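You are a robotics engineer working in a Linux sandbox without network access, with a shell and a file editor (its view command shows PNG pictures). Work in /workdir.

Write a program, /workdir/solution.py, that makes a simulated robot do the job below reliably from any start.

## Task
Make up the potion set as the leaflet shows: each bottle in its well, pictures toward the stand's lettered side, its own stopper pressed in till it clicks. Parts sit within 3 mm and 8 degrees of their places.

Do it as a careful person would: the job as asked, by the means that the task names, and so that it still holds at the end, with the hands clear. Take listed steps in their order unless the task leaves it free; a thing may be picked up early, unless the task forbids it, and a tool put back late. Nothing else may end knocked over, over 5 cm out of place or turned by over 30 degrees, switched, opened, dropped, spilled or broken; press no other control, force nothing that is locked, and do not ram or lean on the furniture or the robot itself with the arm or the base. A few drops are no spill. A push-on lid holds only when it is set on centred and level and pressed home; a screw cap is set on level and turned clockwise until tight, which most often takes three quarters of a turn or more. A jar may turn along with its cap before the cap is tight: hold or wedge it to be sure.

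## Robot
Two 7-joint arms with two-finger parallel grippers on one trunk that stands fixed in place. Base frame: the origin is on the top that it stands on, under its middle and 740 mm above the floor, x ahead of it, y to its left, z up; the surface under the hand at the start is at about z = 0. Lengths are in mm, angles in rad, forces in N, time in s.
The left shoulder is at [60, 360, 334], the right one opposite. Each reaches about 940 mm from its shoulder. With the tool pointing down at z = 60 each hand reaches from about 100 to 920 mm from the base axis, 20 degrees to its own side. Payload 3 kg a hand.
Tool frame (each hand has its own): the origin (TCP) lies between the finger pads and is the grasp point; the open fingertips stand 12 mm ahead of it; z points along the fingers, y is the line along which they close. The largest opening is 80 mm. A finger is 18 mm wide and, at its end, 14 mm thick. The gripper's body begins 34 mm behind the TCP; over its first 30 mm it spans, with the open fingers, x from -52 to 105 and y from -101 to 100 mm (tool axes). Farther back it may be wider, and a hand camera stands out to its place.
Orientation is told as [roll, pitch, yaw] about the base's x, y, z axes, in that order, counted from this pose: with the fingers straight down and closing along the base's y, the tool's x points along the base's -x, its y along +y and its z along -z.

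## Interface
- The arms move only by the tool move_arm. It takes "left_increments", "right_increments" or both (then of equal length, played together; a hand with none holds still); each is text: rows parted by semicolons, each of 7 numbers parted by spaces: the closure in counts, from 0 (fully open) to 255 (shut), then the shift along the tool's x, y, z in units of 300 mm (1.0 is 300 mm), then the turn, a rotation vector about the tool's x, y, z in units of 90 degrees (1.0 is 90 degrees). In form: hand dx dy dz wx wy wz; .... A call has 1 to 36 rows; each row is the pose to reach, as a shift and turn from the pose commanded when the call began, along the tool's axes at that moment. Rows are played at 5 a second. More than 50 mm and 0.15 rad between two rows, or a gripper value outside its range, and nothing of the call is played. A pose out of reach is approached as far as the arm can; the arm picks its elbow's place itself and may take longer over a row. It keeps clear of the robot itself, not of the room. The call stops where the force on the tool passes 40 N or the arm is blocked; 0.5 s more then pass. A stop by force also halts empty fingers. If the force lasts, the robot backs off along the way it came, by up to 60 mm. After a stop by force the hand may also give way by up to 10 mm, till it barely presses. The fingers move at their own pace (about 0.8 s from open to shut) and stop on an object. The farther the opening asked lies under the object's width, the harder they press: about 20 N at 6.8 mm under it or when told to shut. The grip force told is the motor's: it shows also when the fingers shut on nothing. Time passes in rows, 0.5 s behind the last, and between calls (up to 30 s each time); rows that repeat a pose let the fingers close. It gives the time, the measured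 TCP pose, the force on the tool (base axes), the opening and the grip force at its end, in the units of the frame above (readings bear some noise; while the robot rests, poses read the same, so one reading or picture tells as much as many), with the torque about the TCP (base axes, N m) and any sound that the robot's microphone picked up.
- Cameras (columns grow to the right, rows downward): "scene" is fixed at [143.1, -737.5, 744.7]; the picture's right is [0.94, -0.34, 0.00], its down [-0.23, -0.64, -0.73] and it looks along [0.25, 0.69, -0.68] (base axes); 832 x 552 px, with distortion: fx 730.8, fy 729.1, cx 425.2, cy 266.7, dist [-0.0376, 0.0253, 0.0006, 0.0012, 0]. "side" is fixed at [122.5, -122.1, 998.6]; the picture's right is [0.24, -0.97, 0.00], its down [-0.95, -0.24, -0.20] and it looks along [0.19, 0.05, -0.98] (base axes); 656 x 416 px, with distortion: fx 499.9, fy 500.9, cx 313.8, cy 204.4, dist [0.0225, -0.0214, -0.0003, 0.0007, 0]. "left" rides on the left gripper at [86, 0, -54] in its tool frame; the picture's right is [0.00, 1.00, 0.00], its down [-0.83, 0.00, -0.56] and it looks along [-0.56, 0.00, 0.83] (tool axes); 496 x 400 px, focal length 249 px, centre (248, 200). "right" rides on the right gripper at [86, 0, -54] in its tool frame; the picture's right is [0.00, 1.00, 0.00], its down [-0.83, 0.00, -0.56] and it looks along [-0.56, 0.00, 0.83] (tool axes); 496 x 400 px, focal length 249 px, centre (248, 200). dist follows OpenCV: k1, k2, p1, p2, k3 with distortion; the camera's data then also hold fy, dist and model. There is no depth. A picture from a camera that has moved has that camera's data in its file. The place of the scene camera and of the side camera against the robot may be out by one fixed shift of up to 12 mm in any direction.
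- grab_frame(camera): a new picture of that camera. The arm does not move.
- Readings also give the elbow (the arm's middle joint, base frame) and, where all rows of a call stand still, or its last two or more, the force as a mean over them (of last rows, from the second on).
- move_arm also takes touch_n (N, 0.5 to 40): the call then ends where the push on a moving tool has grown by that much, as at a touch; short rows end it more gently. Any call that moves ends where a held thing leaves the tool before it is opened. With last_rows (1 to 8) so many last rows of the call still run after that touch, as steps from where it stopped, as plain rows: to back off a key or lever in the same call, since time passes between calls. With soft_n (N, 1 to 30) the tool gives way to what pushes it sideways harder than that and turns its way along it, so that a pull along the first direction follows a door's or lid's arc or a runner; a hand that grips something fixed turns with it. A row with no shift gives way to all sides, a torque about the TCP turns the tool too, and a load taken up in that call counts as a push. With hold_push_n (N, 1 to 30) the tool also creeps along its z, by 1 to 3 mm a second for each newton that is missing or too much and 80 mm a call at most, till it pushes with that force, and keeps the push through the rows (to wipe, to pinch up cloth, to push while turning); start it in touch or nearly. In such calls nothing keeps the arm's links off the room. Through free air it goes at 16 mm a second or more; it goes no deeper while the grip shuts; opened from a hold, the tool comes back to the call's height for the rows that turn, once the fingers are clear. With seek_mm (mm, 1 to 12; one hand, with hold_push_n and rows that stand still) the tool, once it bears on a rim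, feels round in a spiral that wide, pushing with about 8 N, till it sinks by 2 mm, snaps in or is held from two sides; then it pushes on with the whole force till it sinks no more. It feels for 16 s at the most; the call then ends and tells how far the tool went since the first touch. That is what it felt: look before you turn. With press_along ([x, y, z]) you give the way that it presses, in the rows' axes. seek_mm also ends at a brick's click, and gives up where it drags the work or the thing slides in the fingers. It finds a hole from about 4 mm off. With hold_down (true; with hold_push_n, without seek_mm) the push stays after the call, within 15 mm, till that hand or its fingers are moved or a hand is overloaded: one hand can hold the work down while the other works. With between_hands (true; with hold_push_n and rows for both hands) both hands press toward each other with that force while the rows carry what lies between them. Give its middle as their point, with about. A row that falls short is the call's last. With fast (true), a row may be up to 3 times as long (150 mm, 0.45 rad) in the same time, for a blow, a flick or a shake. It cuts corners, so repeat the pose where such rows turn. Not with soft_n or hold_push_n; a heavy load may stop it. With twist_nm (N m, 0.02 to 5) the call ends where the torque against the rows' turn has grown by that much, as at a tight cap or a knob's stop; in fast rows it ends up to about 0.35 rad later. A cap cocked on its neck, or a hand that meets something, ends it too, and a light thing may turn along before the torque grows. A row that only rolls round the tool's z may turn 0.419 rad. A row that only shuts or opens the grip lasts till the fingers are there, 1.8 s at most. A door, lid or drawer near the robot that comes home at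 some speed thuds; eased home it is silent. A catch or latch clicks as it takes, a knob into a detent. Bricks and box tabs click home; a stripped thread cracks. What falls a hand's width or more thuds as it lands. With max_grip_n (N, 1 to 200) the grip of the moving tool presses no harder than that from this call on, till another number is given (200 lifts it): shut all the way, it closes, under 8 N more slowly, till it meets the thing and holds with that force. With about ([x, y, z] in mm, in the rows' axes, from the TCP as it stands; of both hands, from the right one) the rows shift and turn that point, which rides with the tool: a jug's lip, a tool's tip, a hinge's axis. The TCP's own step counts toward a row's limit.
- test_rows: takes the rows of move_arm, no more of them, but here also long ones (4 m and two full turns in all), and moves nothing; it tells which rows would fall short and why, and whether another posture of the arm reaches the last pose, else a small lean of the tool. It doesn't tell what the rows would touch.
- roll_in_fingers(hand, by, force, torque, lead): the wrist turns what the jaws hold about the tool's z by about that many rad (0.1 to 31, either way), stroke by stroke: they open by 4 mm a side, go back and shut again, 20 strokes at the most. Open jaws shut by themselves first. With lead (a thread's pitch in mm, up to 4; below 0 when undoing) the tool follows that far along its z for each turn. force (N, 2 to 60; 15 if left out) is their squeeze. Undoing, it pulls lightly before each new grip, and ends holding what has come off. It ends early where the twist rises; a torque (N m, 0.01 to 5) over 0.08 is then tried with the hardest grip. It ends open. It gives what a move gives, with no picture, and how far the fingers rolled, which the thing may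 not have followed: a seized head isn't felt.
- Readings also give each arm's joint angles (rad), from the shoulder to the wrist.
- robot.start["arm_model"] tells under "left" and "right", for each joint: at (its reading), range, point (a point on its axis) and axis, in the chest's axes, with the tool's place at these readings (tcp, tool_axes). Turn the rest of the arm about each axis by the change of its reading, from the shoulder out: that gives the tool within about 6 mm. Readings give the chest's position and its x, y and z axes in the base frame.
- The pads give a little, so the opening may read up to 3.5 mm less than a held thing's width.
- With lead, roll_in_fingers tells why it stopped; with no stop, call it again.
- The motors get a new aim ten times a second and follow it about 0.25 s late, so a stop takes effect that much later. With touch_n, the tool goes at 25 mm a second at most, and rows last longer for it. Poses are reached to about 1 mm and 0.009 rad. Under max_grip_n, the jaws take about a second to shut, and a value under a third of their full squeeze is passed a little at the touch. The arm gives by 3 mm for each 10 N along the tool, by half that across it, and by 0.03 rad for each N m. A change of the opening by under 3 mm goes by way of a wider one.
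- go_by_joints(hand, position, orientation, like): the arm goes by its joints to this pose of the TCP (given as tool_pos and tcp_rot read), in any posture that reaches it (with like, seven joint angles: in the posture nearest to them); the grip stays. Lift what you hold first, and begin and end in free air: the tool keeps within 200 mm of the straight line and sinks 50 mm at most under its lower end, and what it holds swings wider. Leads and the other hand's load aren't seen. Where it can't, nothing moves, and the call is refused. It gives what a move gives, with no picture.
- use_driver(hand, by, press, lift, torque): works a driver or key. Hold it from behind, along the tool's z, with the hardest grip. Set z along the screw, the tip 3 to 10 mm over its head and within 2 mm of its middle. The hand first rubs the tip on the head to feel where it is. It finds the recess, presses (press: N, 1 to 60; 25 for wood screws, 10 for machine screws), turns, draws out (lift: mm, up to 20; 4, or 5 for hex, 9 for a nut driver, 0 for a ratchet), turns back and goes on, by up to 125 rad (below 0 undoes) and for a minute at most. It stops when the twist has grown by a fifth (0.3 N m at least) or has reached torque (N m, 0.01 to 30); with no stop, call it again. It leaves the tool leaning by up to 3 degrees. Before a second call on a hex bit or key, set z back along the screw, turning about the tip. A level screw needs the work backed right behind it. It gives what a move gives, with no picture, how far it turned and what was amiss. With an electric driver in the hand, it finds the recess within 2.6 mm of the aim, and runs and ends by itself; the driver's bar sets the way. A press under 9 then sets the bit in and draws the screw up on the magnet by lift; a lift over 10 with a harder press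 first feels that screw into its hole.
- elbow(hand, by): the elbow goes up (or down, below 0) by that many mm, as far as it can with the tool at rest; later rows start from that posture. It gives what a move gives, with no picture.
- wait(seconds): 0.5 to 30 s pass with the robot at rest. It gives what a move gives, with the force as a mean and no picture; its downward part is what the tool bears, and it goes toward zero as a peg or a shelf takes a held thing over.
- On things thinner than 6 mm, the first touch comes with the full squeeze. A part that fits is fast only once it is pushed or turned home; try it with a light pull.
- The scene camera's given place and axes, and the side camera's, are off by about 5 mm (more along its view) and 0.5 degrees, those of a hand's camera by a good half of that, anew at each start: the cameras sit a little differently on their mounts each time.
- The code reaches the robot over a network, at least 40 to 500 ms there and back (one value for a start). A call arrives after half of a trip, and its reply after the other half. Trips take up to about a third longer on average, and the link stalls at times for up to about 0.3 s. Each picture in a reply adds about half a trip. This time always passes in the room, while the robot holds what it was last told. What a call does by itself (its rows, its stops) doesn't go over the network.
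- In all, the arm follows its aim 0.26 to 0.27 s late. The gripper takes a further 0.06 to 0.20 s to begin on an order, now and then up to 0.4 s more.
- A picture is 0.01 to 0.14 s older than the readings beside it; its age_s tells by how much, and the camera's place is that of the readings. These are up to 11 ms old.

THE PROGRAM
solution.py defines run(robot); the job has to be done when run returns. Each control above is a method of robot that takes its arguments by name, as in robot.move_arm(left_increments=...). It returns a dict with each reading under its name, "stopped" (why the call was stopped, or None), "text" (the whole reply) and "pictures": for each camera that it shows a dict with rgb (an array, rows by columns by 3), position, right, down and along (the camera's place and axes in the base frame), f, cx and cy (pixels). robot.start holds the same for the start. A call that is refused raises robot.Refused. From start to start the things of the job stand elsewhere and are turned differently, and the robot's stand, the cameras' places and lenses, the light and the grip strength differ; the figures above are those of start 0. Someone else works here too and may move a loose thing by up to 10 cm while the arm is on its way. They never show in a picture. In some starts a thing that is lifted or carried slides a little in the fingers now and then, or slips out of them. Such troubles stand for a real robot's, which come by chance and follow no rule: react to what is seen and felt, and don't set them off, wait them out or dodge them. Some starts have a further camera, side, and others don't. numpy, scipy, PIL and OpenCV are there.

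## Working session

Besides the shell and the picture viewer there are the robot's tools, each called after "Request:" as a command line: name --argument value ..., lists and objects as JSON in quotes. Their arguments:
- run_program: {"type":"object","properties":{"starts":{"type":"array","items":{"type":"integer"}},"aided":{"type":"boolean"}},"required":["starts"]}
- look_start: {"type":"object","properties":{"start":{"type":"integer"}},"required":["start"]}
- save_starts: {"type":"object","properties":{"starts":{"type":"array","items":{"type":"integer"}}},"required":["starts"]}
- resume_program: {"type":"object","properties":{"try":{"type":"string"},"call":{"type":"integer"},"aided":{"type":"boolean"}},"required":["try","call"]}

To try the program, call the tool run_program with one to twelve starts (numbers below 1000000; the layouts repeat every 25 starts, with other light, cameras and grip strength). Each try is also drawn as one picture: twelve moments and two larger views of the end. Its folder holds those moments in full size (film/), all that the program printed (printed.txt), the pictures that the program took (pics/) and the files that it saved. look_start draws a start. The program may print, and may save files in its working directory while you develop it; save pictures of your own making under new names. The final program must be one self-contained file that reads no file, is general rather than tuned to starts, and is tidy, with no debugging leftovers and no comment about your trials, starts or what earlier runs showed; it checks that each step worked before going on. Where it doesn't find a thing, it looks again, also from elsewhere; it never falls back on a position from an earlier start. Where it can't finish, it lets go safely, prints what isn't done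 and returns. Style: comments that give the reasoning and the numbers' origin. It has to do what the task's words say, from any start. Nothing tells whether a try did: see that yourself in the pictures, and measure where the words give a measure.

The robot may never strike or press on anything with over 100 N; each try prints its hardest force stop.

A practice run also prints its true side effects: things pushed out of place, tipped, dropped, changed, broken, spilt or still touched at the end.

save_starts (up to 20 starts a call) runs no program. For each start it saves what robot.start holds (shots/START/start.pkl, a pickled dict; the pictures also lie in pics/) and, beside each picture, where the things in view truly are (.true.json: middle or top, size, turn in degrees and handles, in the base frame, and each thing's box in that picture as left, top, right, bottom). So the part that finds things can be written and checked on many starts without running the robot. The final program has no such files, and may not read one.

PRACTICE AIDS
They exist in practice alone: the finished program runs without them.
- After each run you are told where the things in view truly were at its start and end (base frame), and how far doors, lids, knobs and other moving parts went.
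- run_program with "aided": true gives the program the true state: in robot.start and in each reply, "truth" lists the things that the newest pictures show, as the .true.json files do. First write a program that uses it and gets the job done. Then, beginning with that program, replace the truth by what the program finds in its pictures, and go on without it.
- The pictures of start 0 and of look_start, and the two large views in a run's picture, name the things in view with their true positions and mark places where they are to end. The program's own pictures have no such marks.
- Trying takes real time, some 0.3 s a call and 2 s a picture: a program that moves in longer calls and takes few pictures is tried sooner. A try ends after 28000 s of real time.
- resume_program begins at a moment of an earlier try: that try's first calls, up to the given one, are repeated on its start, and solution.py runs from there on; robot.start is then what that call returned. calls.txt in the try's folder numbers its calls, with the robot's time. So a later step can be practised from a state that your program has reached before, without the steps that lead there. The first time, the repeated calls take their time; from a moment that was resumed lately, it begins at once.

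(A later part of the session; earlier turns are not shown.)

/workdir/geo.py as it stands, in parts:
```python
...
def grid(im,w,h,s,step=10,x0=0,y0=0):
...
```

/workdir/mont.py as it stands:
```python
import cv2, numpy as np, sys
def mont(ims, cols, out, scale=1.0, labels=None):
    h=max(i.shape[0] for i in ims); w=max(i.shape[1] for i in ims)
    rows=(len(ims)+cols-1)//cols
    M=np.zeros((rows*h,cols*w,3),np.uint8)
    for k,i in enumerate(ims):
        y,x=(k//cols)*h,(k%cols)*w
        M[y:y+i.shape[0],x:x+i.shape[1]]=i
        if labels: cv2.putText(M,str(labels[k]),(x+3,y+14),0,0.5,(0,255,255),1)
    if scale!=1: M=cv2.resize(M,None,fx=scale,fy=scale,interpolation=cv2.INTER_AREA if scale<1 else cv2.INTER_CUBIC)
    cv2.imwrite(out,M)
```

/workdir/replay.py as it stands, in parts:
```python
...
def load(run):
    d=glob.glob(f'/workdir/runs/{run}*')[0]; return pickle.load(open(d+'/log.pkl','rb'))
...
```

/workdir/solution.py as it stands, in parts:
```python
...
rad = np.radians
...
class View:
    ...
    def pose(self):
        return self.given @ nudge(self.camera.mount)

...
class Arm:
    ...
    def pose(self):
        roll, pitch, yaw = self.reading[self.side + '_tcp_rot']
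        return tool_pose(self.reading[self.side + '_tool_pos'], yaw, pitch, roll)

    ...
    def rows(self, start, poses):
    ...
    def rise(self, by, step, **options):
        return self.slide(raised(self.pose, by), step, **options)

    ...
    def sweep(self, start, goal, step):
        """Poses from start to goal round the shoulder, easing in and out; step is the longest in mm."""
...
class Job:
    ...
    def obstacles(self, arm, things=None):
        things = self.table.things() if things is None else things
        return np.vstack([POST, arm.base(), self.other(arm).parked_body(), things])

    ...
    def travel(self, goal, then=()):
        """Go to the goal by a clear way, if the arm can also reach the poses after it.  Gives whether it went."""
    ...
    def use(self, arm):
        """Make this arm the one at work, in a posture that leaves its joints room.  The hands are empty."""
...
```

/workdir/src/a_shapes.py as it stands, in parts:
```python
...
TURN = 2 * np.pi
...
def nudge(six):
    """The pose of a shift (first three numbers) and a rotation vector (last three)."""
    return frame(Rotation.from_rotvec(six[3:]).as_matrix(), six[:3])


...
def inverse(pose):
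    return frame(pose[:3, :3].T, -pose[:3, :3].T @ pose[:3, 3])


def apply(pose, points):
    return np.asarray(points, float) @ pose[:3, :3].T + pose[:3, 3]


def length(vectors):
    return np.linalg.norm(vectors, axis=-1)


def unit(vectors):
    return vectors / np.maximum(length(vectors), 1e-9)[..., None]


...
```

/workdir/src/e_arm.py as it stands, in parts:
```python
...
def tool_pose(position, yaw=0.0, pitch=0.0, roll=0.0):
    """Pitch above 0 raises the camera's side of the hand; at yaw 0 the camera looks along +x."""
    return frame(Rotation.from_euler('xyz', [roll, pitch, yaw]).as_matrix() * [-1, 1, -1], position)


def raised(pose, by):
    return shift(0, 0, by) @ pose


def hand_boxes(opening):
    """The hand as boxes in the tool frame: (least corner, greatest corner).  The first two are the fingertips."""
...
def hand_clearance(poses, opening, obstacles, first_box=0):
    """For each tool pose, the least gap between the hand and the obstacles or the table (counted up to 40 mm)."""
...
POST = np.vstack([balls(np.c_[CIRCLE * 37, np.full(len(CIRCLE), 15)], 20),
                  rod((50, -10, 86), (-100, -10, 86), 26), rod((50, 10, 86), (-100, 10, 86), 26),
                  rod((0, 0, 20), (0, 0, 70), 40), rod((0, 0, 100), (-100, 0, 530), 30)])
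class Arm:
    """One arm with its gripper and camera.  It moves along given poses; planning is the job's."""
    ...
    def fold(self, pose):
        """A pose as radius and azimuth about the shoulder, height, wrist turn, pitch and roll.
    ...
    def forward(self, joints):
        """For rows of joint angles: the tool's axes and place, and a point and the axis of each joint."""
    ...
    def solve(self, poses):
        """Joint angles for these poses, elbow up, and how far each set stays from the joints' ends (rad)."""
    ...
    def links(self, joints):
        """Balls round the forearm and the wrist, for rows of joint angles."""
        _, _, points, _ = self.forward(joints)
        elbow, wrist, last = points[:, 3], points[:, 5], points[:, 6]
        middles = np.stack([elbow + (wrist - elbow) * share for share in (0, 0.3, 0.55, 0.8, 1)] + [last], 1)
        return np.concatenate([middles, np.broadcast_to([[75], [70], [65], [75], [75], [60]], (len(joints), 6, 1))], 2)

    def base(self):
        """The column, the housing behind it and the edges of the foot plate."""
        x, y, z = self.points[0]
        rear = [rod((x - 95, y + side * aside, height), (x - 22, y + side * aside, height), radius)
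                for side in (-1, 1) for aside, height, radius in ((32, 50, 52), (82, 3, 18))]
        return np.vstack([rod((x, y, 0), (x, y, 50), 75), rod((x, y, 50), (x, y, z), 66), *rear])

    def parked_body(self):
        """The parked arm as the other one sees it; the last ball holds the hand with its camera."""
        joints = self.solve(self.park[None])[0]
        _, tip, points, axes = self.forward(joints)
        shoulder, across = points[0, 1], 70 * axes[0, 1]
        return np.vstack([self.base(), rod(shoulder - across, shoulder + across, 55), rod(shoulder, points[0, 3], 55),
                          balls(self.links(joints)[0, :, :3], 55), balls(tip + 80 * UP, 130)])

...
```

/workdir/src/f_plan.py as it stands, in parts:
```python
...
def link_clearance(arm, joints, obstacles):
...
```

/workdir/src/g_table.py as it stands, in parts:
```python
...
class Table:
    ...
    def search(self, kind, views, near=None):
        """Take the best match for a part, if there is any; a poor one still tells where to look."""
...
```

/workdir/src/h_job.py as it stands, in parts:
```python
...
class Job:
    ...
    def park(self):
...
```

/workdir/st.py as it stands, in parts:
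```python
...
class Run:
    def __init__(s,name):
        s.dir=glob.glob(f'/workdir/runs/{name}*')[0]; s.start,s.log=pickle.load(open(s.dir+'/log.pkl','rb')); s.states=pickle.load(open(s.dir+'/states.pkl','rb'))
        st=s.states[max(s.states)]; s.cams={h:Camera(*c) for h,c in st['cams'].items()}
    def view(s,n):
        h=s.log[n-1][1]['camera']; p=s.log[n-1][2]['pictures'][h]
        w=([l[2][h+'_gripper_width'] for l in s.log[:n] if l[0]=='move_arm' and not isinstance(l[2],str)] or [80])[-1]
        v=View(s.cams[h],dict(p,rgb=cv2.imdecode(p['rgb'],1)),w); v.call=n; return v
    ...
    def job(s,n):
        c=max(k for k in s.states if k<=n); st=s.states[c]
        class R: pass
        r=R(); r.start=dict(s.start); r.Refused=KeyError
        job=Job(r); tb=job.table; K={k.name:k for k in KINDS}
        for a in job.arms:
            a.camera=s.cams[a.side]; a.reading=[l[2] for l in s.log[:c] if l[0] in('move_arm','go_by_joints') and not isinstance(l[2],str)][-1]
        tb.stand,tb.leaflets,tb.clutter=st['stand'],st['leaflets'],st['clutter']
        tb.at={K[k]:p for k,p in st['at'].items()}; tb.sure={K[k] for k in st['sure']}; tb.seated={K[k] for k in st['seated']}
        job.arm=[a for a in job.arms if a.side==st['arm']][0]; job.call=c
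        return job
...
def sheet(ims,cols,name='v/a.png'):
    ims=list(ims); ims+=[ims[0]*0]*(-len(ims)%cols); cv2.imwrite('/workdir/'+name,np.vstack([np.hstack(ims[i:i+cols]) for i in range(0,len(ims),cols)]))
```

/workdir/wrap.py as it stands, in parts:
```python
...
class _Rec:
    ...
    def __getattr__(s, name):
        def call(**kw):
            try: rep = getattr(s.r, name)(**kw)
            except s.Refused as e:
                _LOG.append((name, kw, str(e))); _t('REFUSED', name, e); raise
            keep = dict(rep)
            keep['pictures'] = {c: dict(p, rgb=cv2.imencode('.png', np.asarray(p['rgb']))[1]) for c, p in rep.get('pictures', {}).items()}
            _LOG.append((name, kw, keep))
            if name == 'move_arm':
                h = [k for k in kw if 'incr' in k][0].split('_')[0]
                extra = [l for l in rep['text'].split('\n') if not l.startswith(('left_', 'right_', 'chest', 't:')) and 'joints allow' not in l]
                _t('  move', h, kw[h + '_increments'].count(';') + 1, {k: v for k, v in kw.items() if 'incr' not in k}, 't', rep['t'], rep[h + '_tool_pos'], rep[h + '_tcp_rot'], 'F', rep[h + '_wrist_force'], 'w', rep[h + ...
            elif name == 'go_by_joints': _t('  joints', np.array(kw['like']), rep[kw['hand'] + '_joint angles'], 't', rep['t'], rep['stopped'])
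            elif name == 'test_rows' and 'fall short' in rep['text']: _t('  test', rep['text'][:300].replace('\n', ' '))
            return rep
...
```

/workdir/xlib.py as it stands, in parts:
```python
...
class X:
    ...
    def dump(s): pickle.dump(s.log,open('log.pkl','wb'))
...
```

View /workdir/runs/020_start18/film.png

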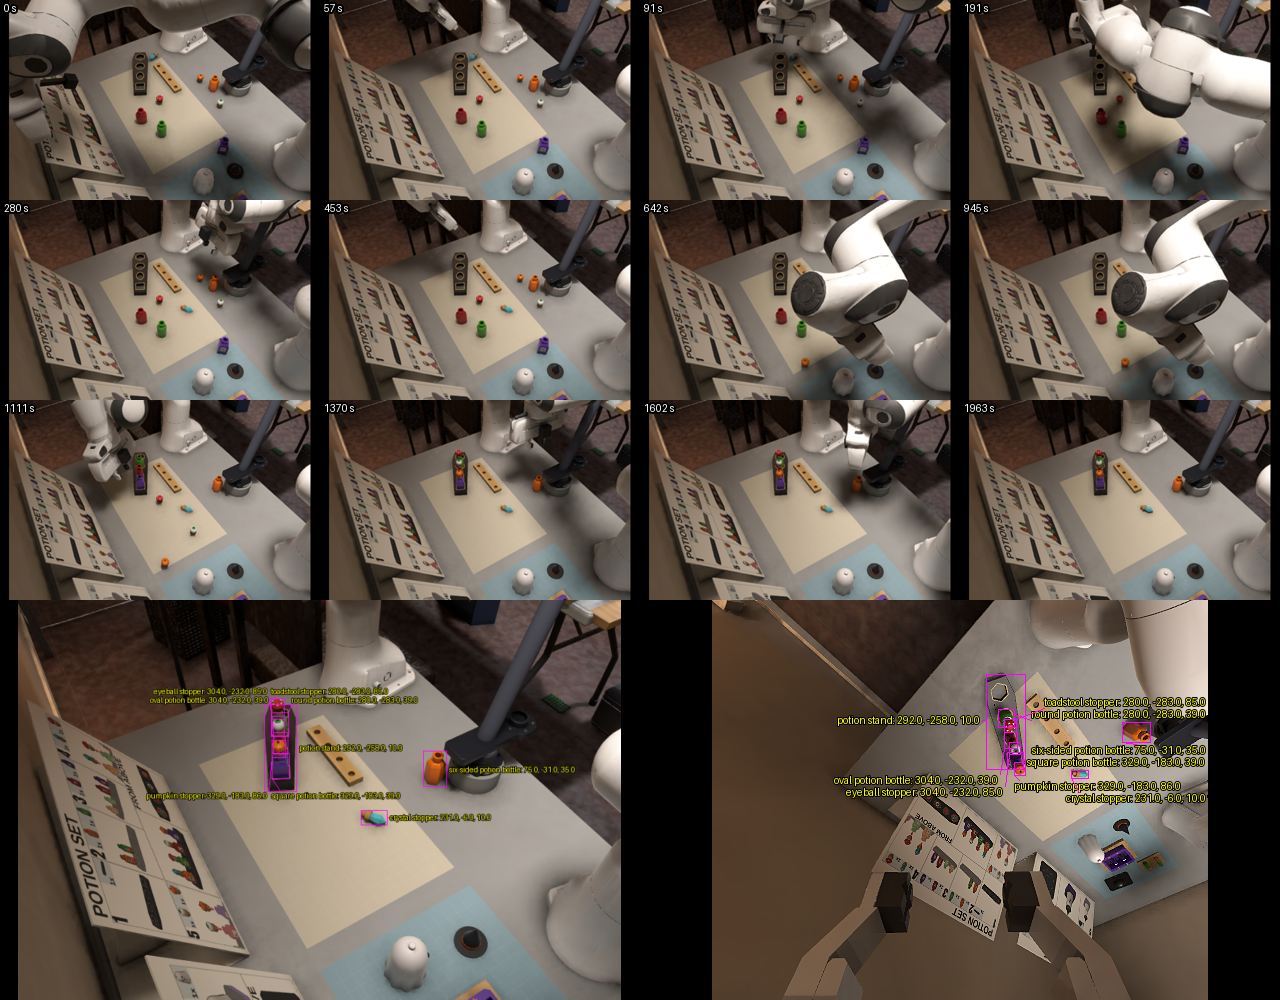

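```bash
cd /workdir; ls runs; cat dev.py | head -30; cat > t32.py <<'EOF'
exec(open('st.py').read())
import re
def decode(start,text):
    P=[]
    for r in text.split(';'):
        v=np.array(r.split(),float); P.append(start@nudge(np.r_[v[1:4]*300,v[4:]*TURN/4]))
    return np.array(P), 80*(1-float(text.split()[0])/255)
DATA=[]
for d in sorted(glob.glob('runs/0*')):
    if int(d[5:8])<16: continue
    try: start,log=pickle.load(open(d+'/log.pkl','rb'))
    except Exception as e: print(d,'no'); continue
    rd=start; seen=set()
    for n,(name,kw,rep) in enumerate(log,1):
        if isinstance(rep,str): continue
        if name=='test_rows':
            h=[k for k in kw if 'incr' in k][0].split('_')[0]
            key=(kw[h+'_increments'],tuple(rd[h+'_tool_pos']))
            if key in seen: continue
            seen.add(key)
            r,p,y=rd[h+'_tcp_rot']; P,o=decode(tool_pose(rd[h+'_tool_pos'],y,p,r),kw[h+'_increments'])
            t=rep['text']; m=re.search(r'fall short: row ([\d, ]+)\(row (\d+): ([^;]*); short by ([\d.]+) mm and ([\d.]+)',t)
            oh='left' if h=='right' else 'right'
            DATA.append(dict(run=d[5:],n=n,h=h,P=P,o=o,w=rd[h+'_gripper_width'],j=rd[h+'_joint angles'],oj=rd[oh+'_joint angles'],bad=[int(x)-1 for x in m[1].replace(',',' ').split()] if m else [],why=m[3] if m else '',short=(float(m[4]),float(m[5])) if m else None))
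        elif name in('move_arm','go_by_joints'): rd=rep
pickle.dump((start,DATA),open('tests.pkl','wb'))
from collections import Counter
print(len(DATA),Counter(re.sub(r'\(1 is.*','',d['why']) for d in DATA))
EOF
python3 t32.py
```

```text
003_start18
004_start0
005_start0
006_start0
007_start25
008_start1
008_start13
008_start15
008_start16
008_start18
008_start2
008_start21
008_start7
009_start0
010_start0
011_start25
011_start3
011_start9
012_start12
012_start9
013_start0
014_start0
015_start1
015_start2
015_start3
016_start1
016_start2
016_start3
017_start16
017_start18
017_start21
017_start23
017_start9
018_start23
019_start23
020_start16
020_start18
020_start23
import glob,pickle,time,os
for _f in sorted(glob.glob('/workdir/src/[a-z]_*.py')): exec(compile(open(_f).read(),_f,'exec'))
from mont import mont
np.set_printoptions(precision=2,suppress=True,linewidth=200)
def kind_of(n):
    for k in KINDS:
        if k.name.split()[0]==n.split()[0] and k.name.split()[-1]==n.split()[-1]: return k
def load8(run):
    L=pickle.load(open(f'{run}/log.pkl','rb')); C={'left':Camera(),'right':Camera()}
    V=[(l[0],l[1],View(C[l[1]],l[2],l[3][l[1]+'_gripper_width'])) for l in L if l[1] in C]
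    for h in C:
        vs=[v for t,c,v in V if c==h and t=='survey']
        if vs: balance(C[h],vs)
    T={}
    for l in L:
        for t in l[4] or []: T[t['name'] if t['name']!='leaflet' else 'leaflet%d'%(t['centre'][1]>100)]=t
    return C,V,T
def yaw_of(P): return np.degrees(heading(P[:,0]))
def calibrated8(run):
    f=f'v/cal_{os.path.basename(run)}.pkl'
    C,V,T=load8(run)
    if not os.path.exists(f):
        t=T['potion stand']; S=shift(*t['centre'][:2],0)@spin('z',rad(t['yaw']))
        for h in C:
            vs=[v for g,c,v in V if c==h and np.linalg.norm(v.pose[:3,3]-S[:3,3])<450]
            if vs: S=fit_stand(vs,S,(7,4,2,1.5),calibrate=C[h])[0]
        pickle.dump((S,{h:C[h].mount for h in C}),open(f,'wb'))
    S,M=pickle.load(open(f,'rb'))
    for h in C: C[h].mount=M[h]; C[h].calibrated=True
    return C,V,T,S
2610 Counter({'': 1865, "the arm would meet the robot's body": 347, 'the arm would meet the other arm': 196, 'joint 3, 4 at its end ': 92, 'joint 2, 4 at its end ': 42, 'joint 4 at its end ': 26, 'joint 6, 7 at its end ': 24, 'joint 5, 6 at its end ': 12, 'joint 4, 7 at its end ': 4, 'joint 1, 2 at its end ': 1, 'joint 2, 4, 7 at its end ': 1})
```

```bash
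cd /workdir; cat > t33.py <<'EOF'
exec(open('st.py').read())
start,DATA=pickle.load(open('tests.pkl','rb'))
class R: pass
r=R(); r.start=start; A={h:Arm(r,h) for h in('left','right')}
def feats(h,P,o):
    a=A[h]; oa=A['left' if h=='right' else 'right']; J,sp=a.solve(P)
    return np.c_[hand_clearance(np.array([raised(p,500) for p in P]),o,POST+[0,0,500,0]),link_clearance(a,J,POST),hand_clearance(np.array([raised(p,500) for p in P]),o,oa.parked_body()+[0,0,500,0]),link_clearance(a,J,oa.parked_body()),hand_clearance(np.array([raised(p,500) for p in P]),o,a.base()+[0,0,500,0]),sp]
seen=set()
for why in ("robot's body",'other arm'):
  print(why)
  for d in DATA:
    if why in d['why']:
        i=d['bad'][0]; key=tuple(np.round(d['P'][i][:3,3]/10))
        if key in seen: continue
        seen.add(key)
        f=feats(d['h'],d['P'][[max(i-1,0),i]],d['o']); p=d['P'][i]
        print(d['run'],d['n'],d['h'][0],p[:3,3].round(),'yaw %4.0f pit %3.0f'%(np.degrees(Rotation.from_matrix(p[:3,:3]*[-1,1,-1]).as_euler('xyz'))[2],np.degrees(A[d['h']].fold(p)[4])),'o %.0f'%d['o'],d['short'],f[1].round(1)) if len(seen)%2 else None
EOF
python3 t33.py | cut -c1-170 | awk 'NR<75'
```

```text
robot's body
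017_start18 72 l [ 75. -80. 143.] yaw   75 pit -21 o 80 (20.0, 0.0) [16.4 29.  36.8 98.8 40.   0.3]
017_start23 240 l [  69. -131.  195.] yaw  -80 pit  -8 o 80 (34.0, 0.087) [35.5 25.2 40.  76.9 40.   0.5]
017_start23 304 l [  48. -156.  186.] yaw  110 pit   7 o 80 (21.0, 0.07) [40.  15.9 21.8 58.8 40.   0.6]
017_start23 306 l [  76. -134.  186.] yaw  110 pit   7 o 80 (24.0, 0.035) [40.  30.3 33.9 72.9 40.   0.5]
019_start23 58 l [  20. -172.   74.] yaw  180 pit -30 o 30 (55.0, 0.0) [35.6 36.3 14.9 62.8 40.   0.8]
019_start23 94 l [  17. -172.   20.] yaw -135 pit   0 o 30 (37.0, 0.0) [ 40.  -17.5  25.5  58.9  40.    0.8]
019_start23 240 l [  56. -159.  138.] yaw  136 pit  37 o 30 (16.0, 0.105) [-20.1   3.9  40.  119.7  40.    0.6]
019_start23 263 l [ 125. -135.  153.] yaw -171 pit  39 o 30 (15.0, 0.087) [38.6  9.6 40.  76.4 40.   0.8]
019_start23 289 r [  77. -112.  159.] yaw  141 pit  29 o 30 (5.0, 0.035) [-15.9  18.4  40.  187.   40.    0.1]
019_start23 305 r [  88. -107.  163.] yaw  156 pit  34 o 30 (14.0, 0.122) [-23.2  18.4  40.  186.2  40.    0.1]
019_start23 323 r [  30. -152.  136.] yaw -106 pit -47 o 30 (5.0, 0.052) [-27.2  18.9  40.  144.4  40.    0.2]
019_start23 338 r [  43. -135.  144.] yaw  -85 pit -43 o 30 (17.0, 0.279) [-16.    3.2  40.  157.9  40.    0.3]
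019_start23 340 r [  25. -156.  136.] yaw  -61 pit -28 o 30 (6.0, 0.087) [-15.3  28.6  40.  163.8  40.    0. ]
019_start23 416 r [  14. -171.   19.] yaw  165 pit  30 o 30 (55.0, 0.0) [15.9 43.2 40.  45.8  7.4  0.1]
020_start16 259 l [ 236. -308.   22.] yaw  143 pit  -0 o 31 (24.0, 0.0) [40.  62.  24.5 46.6 40.   0.9]
020_start18 95 l [ 203. -319.  111.] yaw  -30 pit  10 o 50 (6.0, 0.0) [ 40.  134.9  18.1  -7.9  40.    0.8]
020_start18 167 l [ 96. -83. 170.] yaw   -3 pit  -9 o 42 (8.0, 0.105) [ 30.7  34.9  40.  115.8  40.    0.4]
020_start18 203 l [ 84. -86. 302.] yaw    5 pit  -8 o 42 (34.0, 0.0) [ 40.   46.6  40.  111.7  40.    0.4]
020_start18 205 l [ 84. -86. 182.] yaw    5 pit  -8 o 42 (10.0, 0.017) [ 40.   27.7  40.  107.9  40.    0.3]
020_start18 214 l [ 254. -331.  105.] yaw  -72 pit -20 o 30 (53.0, 0.436) [ 40.  137.5  26.6  49.4  40.    0.9]
020_start18 379 l [ 85. -41. 144.] yaw  108 pit -10 o 31 (4.0, 0.035) [ 25.9  38.5  40.  182.5  40.    0.4]
020_start18 381 l [ 85. -41. 126.] yaw  108 pit -10 o 31 (32.0, 0.0) [ 15.8  34.4  40.  164.4  40.    0.4]
020_start18 488 l [ 84. -87. 150.] yaw    5 pit  -8 o 33 (26.0, 0.105) [ 36.3  23.5  40.  117.6  40.    0.2]
020_start18 506 l [ 72. -85. 188.] yaw  -10 pit  -8 o 33 (28.0, 0.0) [ 19.1  19.5  40.  113.9  40.    0.5]
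020_start18 514 l [ 74. -81. 150.] yaw   -8 pit  -7 o 33 (24.0, 0.209) [ 19.7  18.1  40.  126.5  40.    0.4]
020_start18 874 l [ 77. -75. 150.] yaw    7 pit  -6 o 35 (17.0, 0.157) [ 29.1  19.9  40.  128.9  40.    0.2]
020_start18 883 l [ 77. -74. 170.] yaw    5 pit  -5 o 35 (6.0, 0.052) [ 36.5  24.3  40.  123.5  40.    0.3]
020_start18 912 l [ 73. -78. 323.] yaw    5 pit  -8 o 35 (35.0, 0.0) [ 40.   42.1  40.  120.9  40.    0.3]
020_start18 914 l [ 73. -78. 302.] yaw    5 pit  -8 o 35 (36.0, 0.035) [ 40.   38.2  40.  121.1  40.    0.3]
020_start18 987 l [ 86. -71. 285.] yaw   -3 pit  -9 o 42 (6.0, 0.07) [ 25.2  43.3  40.  124.   40.    0.5]
other arm
017_start18 512 l [ 286. -252.  117.] yaw -103 pit  -0 o 0 (32.0, 0.0) [ 40.  156.6  40.   78.   40.    1.1]
017_start18 514 l [ 282. -271.  184.] yaw -103 pit  -0 o 0 (38.0, 0.0) [ 40.  223.9  31.3  71.8  40.    1.1]
017_start21 71 l [ 211. -208.  150.] yaw -152 pit   9 o 42 (7.0, 0.297) [ 40.  130.8   7.7  40.5  40.    1. ]
018_start23 25 r [ 334. -159.  240.] yaw   -5 pit  -0 o 80 (14.0, 0.035) [ 40.  280.3  40.  280.3  40.    0.2]
018_start23 29 r [ 341. -137.  233.] yaw    9 pit   0 o 80 (16.0, 0.262) [ 40.  273.3  40.  273.3  40.    0.2]
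019_start23 73 l [  79. -156.  144.] yaw -149 pit   9 o 30 (17.0, 0.07) [40.  32.5 29.7 54.4 40.   0.8]
019_start23 77 l [ 155. -123.  161.] yaw -128 pit  35 o 30 (60.0, 0.279) [ 40.   71.6 -33.1  35.5  40.    1. ]
019_start23 87 l [ 173. -114.  166.] yaw -113 pit  27 o 30 (20.0, 0.087) [ 40.  101.2   2.   60.9  40.    0.9]
019_start23 192 l [ 131. -137.  155.] yaw  110 pit -23 o 30 (11.0, 0.087) [ 40.  110.6  -5.7  46.5  40.    0.7]
019_start23 221 l [  56. -167.  136.] yaw  121 pit -46 o 30 (44.0, 0.349) [ 40.   89.8 -54.6 -53.2  40.    0.8]
020_start18 179 l [ 85. -81. 327.] yaw   90 pit -21 o 42 (13.0, 0.0) [40.  76.1 40.  89.7 40.   0.5]
020_start18 238 l [ 113. -110.   94.] yaw  -85 pit  40 o 42 (23.0, 0.262) [40.  88.  -1.4  0.4 40.   1.1]
020_start18 250 l [ 163. -209.  114.] yaw  180 pit  10 o 30 (79.0, 0.803) [40.  93.  -9.1 45.  40.   0.9]
```

```bash
cd /workdir; cat > exp3.py <<'EOF'

import pickle, re
def run(robot):
    job = Job(robot); rng = np.random.default_rng(1); out = []
    for arm in job.arms: arm.rise(max(0, 370 - arm.pose[2, 3]), 35)
    job.travel(job.arm.park)
    for arm in job.arms:
        job.use(arm)
        while sum(o['h'] == arm.side for o in out) < 1500:
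            if rng.random() < 0.6: xy = rng.uniform([-10, -230], [190, 200])
            elif rng.random() < 0.6: xy = rng.uniform([60, 150], [330, 470]) * [1, -arm.sign]
            else: xy = rng.uniform([60, 100], [450, 470]) * [1, arm.sign]
            goal = tool_pose((*xy, rng.choice([20, 45, 80, 120, 170, 250])), rng.uniform(-np.pi, np.pi), rad(rng.uniform(-45, 50)))
            if arm.solve(goal[None])[1][0] < -0.15: continue
            if hand_clearance([goal], 40, job.obstacles(arm, np.zeros((0, 4))))[0] < -25: continue
            top = raised(goal, max(0, 200 - goal[2, 3]))
            way = arm.sweep(arm.pose, top, 40) + arm.sweep(top, goal, 20)
            way = way if len(way) <= 36 else [way[i] for i in np.linspace(0, len(way) - 1, 36).astype(int)]
            arm.order = 40
            try: text = robot.test_rows(**arm.rows(arm.pose, way))['text']
            except robot.Refused as e: continue
            m = re.search(r'fall short: row ([\d, ]+)\(row (\d+): ([^;]*); short by ([\d.]+) mm and ([\d.]+)', text)
            out.append(dict(h=arm.side, P=np.array(way), o=40, text=text, j=arm.reading[arm.side + '_joint angles'], bad=[int(x) - 1 for x in m[1].replace(',', ' ').split()] if m else [], why=m[3] if m else '', short=(float(m[4]), float(m[5])) if m else None))
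        arm.order = 80
    pickle.dump((dict(robot.start, pictures={}), out), open('tests.pkl', 'wb'))
EOF
cat src/[a-z]_*.py exp3.py > solution.py
```

```text
(no output)
```

Request:
run_program --starts '[23]' --aided true

```text
start 23: the program ran to its end; ended at 370 s after 3012 calls; force stops 0; side effects: none; picture: runs/021_start23/film.png
truly, at the start (base frame, mm): potion stand middle [236.0, 6.0, 10.0], turned 91.0 degrees; round potion bottle middle [104.0, -89.0, 35.0], turned 134.0 degrees; square potion bottle middle [399.0, -10.0, 35.0], turned -139.0 degrees; six-sided potion bottle middle [151.0, 225.0, 35.0], turned 121.0 degrees; oval potion bottle middle [104.0, 32.0, 35.0], turned 18.0 degrees; toadstool stopper middle [351.0, -202.0, 20.0], turned -111.0 degrees; pumpkin stopper middle [373.0, 125.0, 21.0], turned 55.0 degrees; crystal stopper middle [17.0, -172.0, 25.0], turned -137.0 degrees; eyeball stopper middle [286.0, -202.0, 20.0], turned 56.0 degrees; leaflet middle [562.0, -11.0, 133.0], turned -92.0 degrees; leaflet middle [545.0, 433.0, 133.0], turned -90.0 degrees; ghost shade middle [296.0, 303.0, 48.0], turned -100.0 degrees
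truly, at the end (base frame, mm): potion stand middle [236.0, 6.0, 10.0], turned 91.0 degrees; round potion bottle middle [104.0, -89.0, 35.0], turned 134.0 degrees; square potion bottle middle [399.0, -10.0, 35.0], turned -139.0 degrees; six-sided potion bottle middle [151.0, 225.0, 35.0], turned 121.0 degrees; oval potion bottle middle [104.0, 32.0, 35.0], turned 18.0 degrees; toadstool stopper middle [351.0, -202.0, 20.0], turned -111.0 degrees; pumpkin stopper middle [373.0, 125.0, 21.0], turned 55.0 degrees; crystal stopper middle [17.0, -172.0, 25.0], turned -137.0 degrees; eyeball stopper middle [286.0, -202.0, 20.0], turned 56.0 degrees; leaflet middle [562.0, -11.0, 133.0], turned -92.0 degrees
```

```bash
cd /workdir; cat > t34.py <<'EOF'
exec(open('st.py').read())
import re
from collections import Counter
start,DATA=pickle.load(open('runs/021_start23/tests.pkl','rb'))
print(Counter((d['h'],re.sub(r'\(1 is.*','',d['why'])) for d in DATA))
print([k for k in start if 'tool' not in k and 'left' not in k and 'right' not in k])
class R: pass
r=R(); r.start=start; A={h:Arm(r,h) for h in('left','right')}
OUT={}
for h in A:
    P=[];Y=[];S=[];T=[]
    for t,d in enumerate(DATA):
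        if d['h']!=h: continue
        last=d['bad'][0] if d['bad'] else len(d['P'])
        for i in range(max(0,last-3),last): P.append(d['P'][i]); Y.append(''); S.append((0,0)); T.append(t)
        if d['bad']: P.append(d['P'][last]); Y.append('body' if 'body' in d['why'] else 'other' if 'other' in d['why'] else 'joint' if 'joint' in d['why'] else d['why']); S.append(d['short']); T.append(t)
    P=np.array(P); J,sp=A[h].solve(P); OUT[h]=(P,np.array(Y),np.array(S),J,sp,np.array(T))
    Y=np.array(Y)
    for y in set(Y): print(h,repr(y),(Y==y).sum(),'spare pct',np.percentile(sp[Y==y],[0,1,5,25,50,75,95,100]))
pickle.dump(OUT,open('v/tests_feat.pkl','wb'))
EOF
python3 t34.py
```

```text
Counter({('left', ''): 978, ('right', ''): 918, ('right', 'the arm would meet the other arm'): 298, ('left', 'the arm would meet the other arm'): 262, ('left', "the arm would meet the robot's body"): 179, ('right', "the arm would meet the robot's body"): 177, ('right', 'joint 2, 4 at its end '): 71, ('left', 'joint 2, 4 at its end '): 55, ('right', 'joint 4 at its end '): 30, ('left', 'joint 4 at its end '): 21, ('right', 'joint 4, 7 at its end '): 3, ('right', 'joint 1, 7 at its end '): 2, ('left', 'joint 1, 7 at its end '): 1, ('left', 'joint 2, 4, 7 at its end '): 1, ('left', 'joint 7 at its end '): 1, ('left', 'joint 6 at its end '): 1, ('left', 'joint 4, 7 at its end '): 1, ('right', 'joint 1, 4 at its end '): 1})
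['stopped', 'text', 't', 'chest position', 'chest axes', 'head pan, tilt', 'truth', 'pictures', 'arm_model']
left np.str_('') 4500 spare pct [-0.17 -0.12 -0.09  0.12  0.4   0.69  0.97  1.19]
left np.str_('other') 262 spare pct [-0.18 -0.05  0.17  0.64  0.75  0.87  1.05  1.19]
left np.str_('body') 179 spare pct [-0.21 -0.16 -0.14 -0.07  0.29  0.56  0.85  1.11]
left np.str_('joint') 81 spare pct [-0.21 -0.19 -0.18 -0.15 -0.14 -0.12 -0.08  0.  ]
right np.str_('') 4500 spare pct [-0.3  -0.12 -0.09  0.09  0.4   0.7   0.99  1.19]
right np.str_('other') 298 spare pct [-0.17 -0.02  0.2   0.61  0.76  0.9   1.07  1.18]
right np.str_('body') 177 spare pct [-0.18 -0.16 -0.14 -0.07  0.21  0.53  0.73  1.1 ]
right np.str_('joint') 107 spare pct [-0.19 -0.18 -0.16 -0.14 -0.13 -0.11 -0.09 -0.01]
```

```bash
cd /workdir; cat > t35.py <<'EOF'
exec(open('st.py').read())
import matplotlib; matplotlib.use('Agg'); import matplotlib.pyplot as plt
start,DATA=pickle.load(open('runs/021_start23/tests.pkl','rb')); OUT=pickle.load(open('v/tests_feat.pkl','rb'))
class R: pass
r=R(); r.start=start; A={h:Arm(r,h) for h in('left','right')}
def hg(P,ob):
    boxes=hand_boxes(40); m,hv=boxes.mean(1),(boxes[:,1]-boxes[:,0])/2; out=[]
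    for p in P:
        b=np.abs(apply(inverse(p),ob[:,:3])[:,None]-m)-hv; out.append((length(np.maximum(b,0))+np.minimum(b.max(2),0)-ob[:,3:]).min(0))
    return np.array(out)
def lg(a,J,ob):
    L=a.links(J); return (length(L[:,:,None,:3]-ob[:,:3])-ob[:,3]-L[:,:,3:]).min(2)
F={}
for h,(P,Y,S,J,sp,T) in OUT.items():
    a=A[h]; o=A['left' if h=='right' else 'right']
    F[h]=dict(hp=hg(P,POST),lp=lg(a,J,POST),hb=hg(P,o.base()),lb=lg(a,J,o.base()),ha=hg(P,o.parked_body()[len(o.base()):]),la=lg(a,J,o.parked_body()[len(o.base()):]),ho=hg(P,a.base()))
pickle.dump(F,open('v/F.pkl','wb'))
fig,ax=plt.subplots(2,3,figsize=(16,10))
for row,h in enumerate(OUT):
    P,Y,S,J,sp,T=OUT[h]; f=F[h]
    for col,(x,y) in enumerate((('hp','lp'),('hb','lb'),('ha','la'))):
        for lab,c,s in(('','0.7',3),('body','r',8),('other','b',8)):
            k=(Y==lab)&(sp>0); ax[row,col].scatter(f[x][k].min(1),f[y][k].min(1),c=c,s=s)
        ax[row,col].set(xlim=(-40,160),ylim=(-60,200),title=f'{h} {x} vs {y}'); ax[row,col].grid()
plt.tight_layout(); plt.savefig('v/a.png',dpi=75)
EOF
python3 t35.py
```

```text
Traceback (most recent call last):
  File "/workdir/t35.py", line 2, in <module>
    import matplotlib; matplotlib.use('Agg'); import matplotlib.pyplot as plt
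    ^^^^^^^^^^^^^^^^^
ModuleNotFoundError: No module named 'matplotlib'
```

View /workdir/v/a.png

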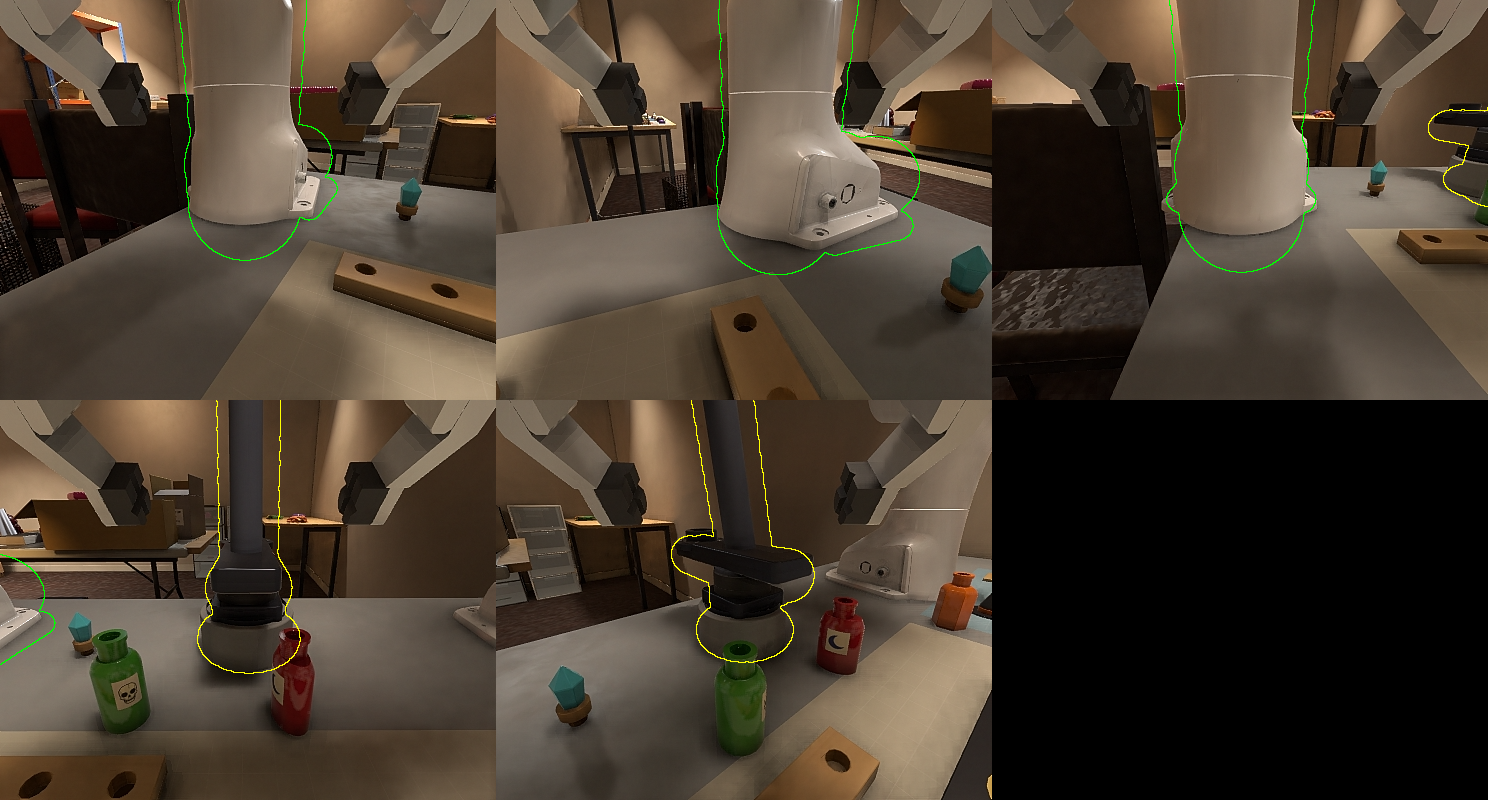

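```bash
cd /workdir; python3 - <<'EOF'
s=open('t35.py').read()
s=s.replace("import matplotlib; matplotlib.use('Agg'); import matplotlib.pyplot as plt\n","")
s=s[:s.index('fig,ax=')]+'''
ims=[]
for h in OUT:
    P,Y,S,J,sp,T=OUT[h]; f=F[h]
    for x,y in (('hp','lp'),('hb','lb'),('ha','la')):
        im=np.full((440,440,3),255,np.uint8); tx=lambda a,b:(int(2*(a+40)),int(440-1.7*(b+50)))
        for g in range(-40,201,20):
            cv2.line(im,tx(g,-50),tx(g,210),(0,0,0) if g==0 else (225,)*3); cv2.line(im,tx(-40,g),tx(180,g),(0,0,0) if g==0 else (225,)*3)
        for lab,c,s in(('',(150,150,150),1),('body',(0,0,255),2),('other',(255,0,0),2)):
            k=(Y==lab)&(sp>0)
            for a,b in zip(f[x][k].min(1),f[y][k].min(1)): cv2.circle(im,tx(a,b),s,c,-1)
        cv2.putText(im,f'{h} x={x} y={y} grid 20',(100,15),0,.5,(0,0,0)); ims.append(im)
sheet(ims,3)
'''
open('t35.py','w').write(s)
EOF
python3 t35.py
```

```text
(no output)
```

View /workdir/v/a.png

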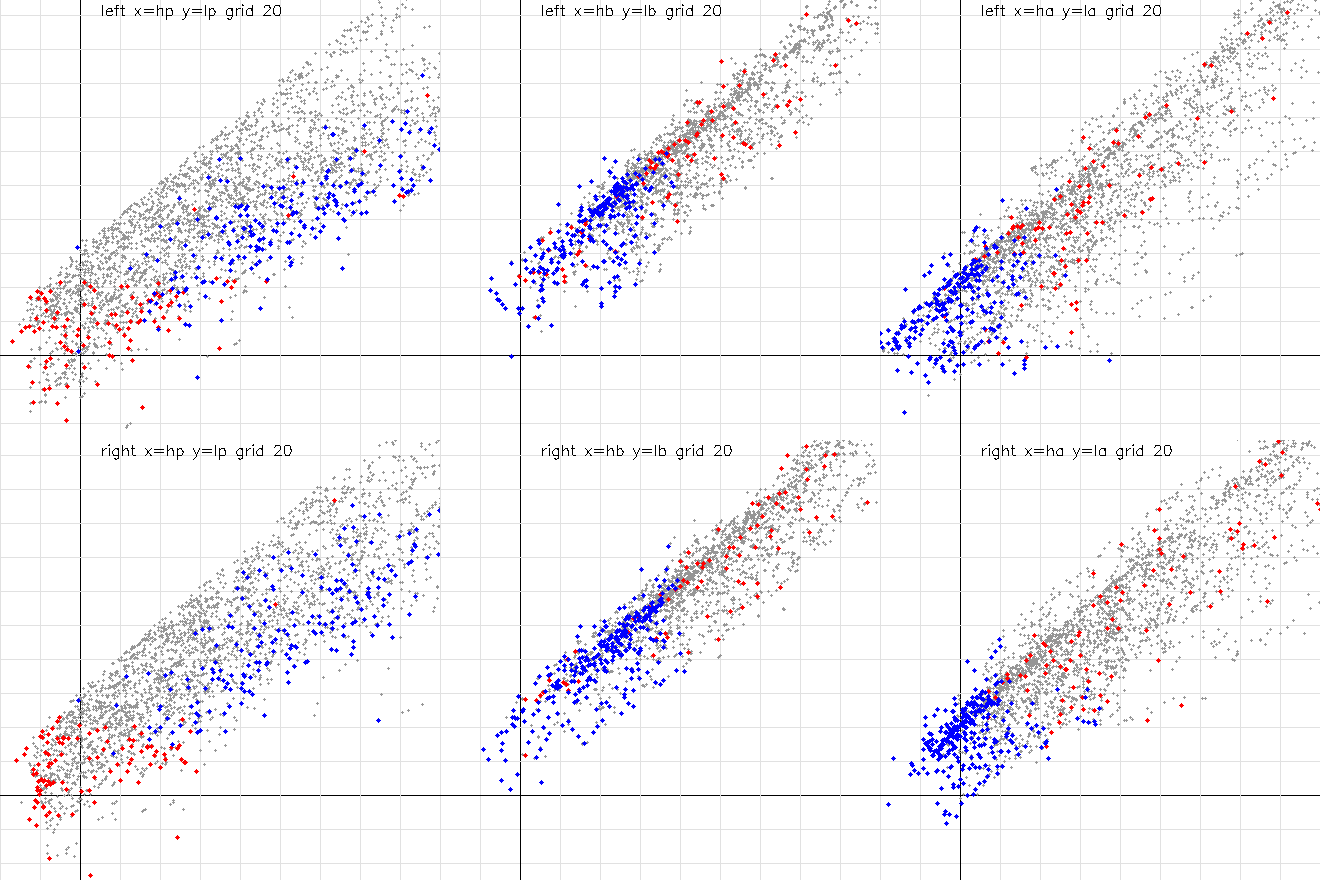

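```bash
cd /workdir; cat > t36.py <<'EOF'
exec(open('st.py').read())
from scipy.optimize import minimize
start,DATA=pickle.load(open('runs/021_start23/tests.pkl','rb')); OUT=pickle.load(open('v/tests_feat.pkl','rb'))
class R: pass
r=R(); r.start=start; A={h:Arm(r,h) for h in('left','right')}
D={}
for h,(P,Y,S,J,sp,T) in OUT.items():
    a=A[h]; o=A['left' if h=='right' else 'right']
    k=(sp>0.05)&(Y!='joint')&(P[:,1,3]*a.sign<200)
    _,_,pts,ax=a.forward(J[k])
    _,_,op,oa=o.forward(o.solve(o.park[None])[0])
    D[h]=dict(P=P[k],Y=Y[k],S=S[k],pts=pts,ax=ax,op=op[0],oa=oa[0],sign=o.sign)
print(D['left']['op'],D['left']['oa']); print(D['left']['pts'][0],D['left']['ax'][0],D['left']['P'][0])
def seg(p,a,b):
    t=np.clip((p-a)@(b-a)/((b-a)@(b-a)),0,1); return length(p-a-t[...,None]*(b-a))
def spheres(d,x):
    pts,ax,P=d['pts'],d['ax'],d['P']; w,l=pts[:,5],pts[:,6]; f=unit(pts[:,3]-w); s=ax[:,5]; z=P[:,:3,2]
    tool=lambda v:P[:,:3,3]+P[:,:3,:3]@np.array(v)
    C=[w+x[0]*s,w+x[1]*s,w+x[2]*f+x[3]*s,w+230*f, l+x[4]*z+x[5]*s, l+x[6]*z, tool([0,x[7],x[8]]),tool([0,-x[7],x[8]]),tool([x[9],0,x[10]])]
    return np.stack(C,1),np.array([x[11],x[12],x[13],x[14],x[15],x[16],x[17],x[17],x[18]])
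def gaps(d,x):
    C,Rr=spheres(d,x); op,oa=d['op'],d['oa']
    post=seg(C,np.array([x[19],0,100]),np.array([x[20],0,530]))-30
    sh=op[1]; other=np.min([seg(C,sh+x[21]*oa[1],sh+x[22]*oa[1])-x[23],seg(C,sh*[1,1,0],sh)-x[24],seg(C,sh,op[3])-x[25]],0)
    return post-Rr,other-Rr
x0=np.array([60,-20,100,70,-30,0,60,70,-70,85,-60, 75,70,50,75,70,65,55,10, 0,-100,-70,70,55,66,55.])
def loss(x):
    L=0
    for d in D.values():
        a,b=gaps(d,x); g=-4*np.log(np.exp(-np.c_[a,b].clip(-200,400)/4).sum(1)); bad=d['Y']!=''
        L+=(np.log1p(np.logaddexp(0,np.where(bad,g,-g)/3))*np.where(bad,2,1)).sum()
    return L+(((x-x0)/25)**2).sum()
print(loss(x0)); x=minimize(loss,x0,method='L-BFGS-B',options=dict(maxiter=80,eps=.05)).x; print(loss(x)); print(x.round())
for h,d in D.items():
    a,b=gaps(d,x); g=np.c_[a,b].min(1)
    for lab in('','body','other'): print(h,repr(lab),np.percentile(g[d['Y']==lab],[0,1,5,25,50,75,95,99]),np.bincount(np.c_[a,b].argmin(1)[d['Y']==lab],minlength=18))
EOF
time python3 t36.py
```

```text
[[  59.73 -359.91  333.9 ]
 [  59.73 -359.91  333.9 ]
 [-144.46 -219.62  530.18]
 [ -95.07 -236.87  593.89]
 [ 221.09 -380.97  777.01]
 [ 221.09 -380.97  777.01]
 [ 300.   -419.99  670.  ]] [[ 0.    0.    1.  ]
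 [ 0.57  0.82  0.  ]
 [-0.65  0.44  0.62]
 [ 0.47  0.87 -0.13]
 [ 0.86 -0.43  0.27]
 [ 0.44  0.9   0.  ]
 [-0.   -0.   -1.  ]]
[[  59.87  360.09  333.9 ]
 [  59.87  360.09  333.9 ]
 [  74.97  311.05  645.74]
 [  92.87  231.6   632.33]
 [ 157.27  -65.86  384.1 ]
 [ 157.27  -65.86  384.1 ]
 [ 176.94 -160.3   284.65]] [[ 0.    0.   -1.  ]
 [ 0.96  0.29  0.  ]
 [-0.05  0.16 -0.99]
 [ 0.98  0.22 -0.01]
 [-0.13  0.61  0.78]
 [ 0.98  0.19  0.02]
 [-0.03  0.08  1.  ]] [[  -0.38    0.93    0.03  180.09]
 [   0.92    0.38   -0.08 -168.01]
 [  -0.08    0.     -1.    185.  ]
 [   0.      0.      0.      1.  ]]
2651.0168216245575
1529.9095466036827
[  56.  -75.   42.   80. -110.   -1.   69.   59.  -89.   88.  -64.   30.   13.   22.   40.   35.   36.   30.    4.   -0.  -83.  -85.   68.   77.   93.  104.]
left '' [-37.31 -20.16  -3.28  20.25  43.65  75.12 152.29 310.08] [ 19 442   4  26 130 244 250 291 180   0 320   0   0 352  65 470 382 148]
left 'body' [-30.46 -21.88 -13.58  -3.64   4.87  15.78  24.28  37.64] [ 0 49  0  0 10  9  8  5  6  0  7  0  0  8  6  5  1  2]
left 'other' [-49.83 -42.74 -34.01 -16.19  -4.4    6.8   21.91  28.36] [  0   5   0   0   0   0   0   0   0   0  15   0   0  58   3 107  54  13]
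right '' [-24.72 -11.94  -0.61  18.42  41.36  75.66 161.78 341.7 ] [141  13 478  13 123 172 257 205 153 164   0 158   0 264  73 420 442 182]
right 'body' [-43.09 -30.23 -24.66  -8.66  -2.43   5.6   21.64  33.28] [15  1 38  0  7  9 14  6  6  1  0  2  0  1  2  3  1  3]
right 'other' [-45.77 -35.32 -27.77 -15.28  -8.94  -2.4    8.77  21.21] [  0   0   4   0   0   0   0   0   0  22   0   9   0  53   8  60 105  31]
real	1m37.283s
user	1m33.875s
sys	0m11.398s
```

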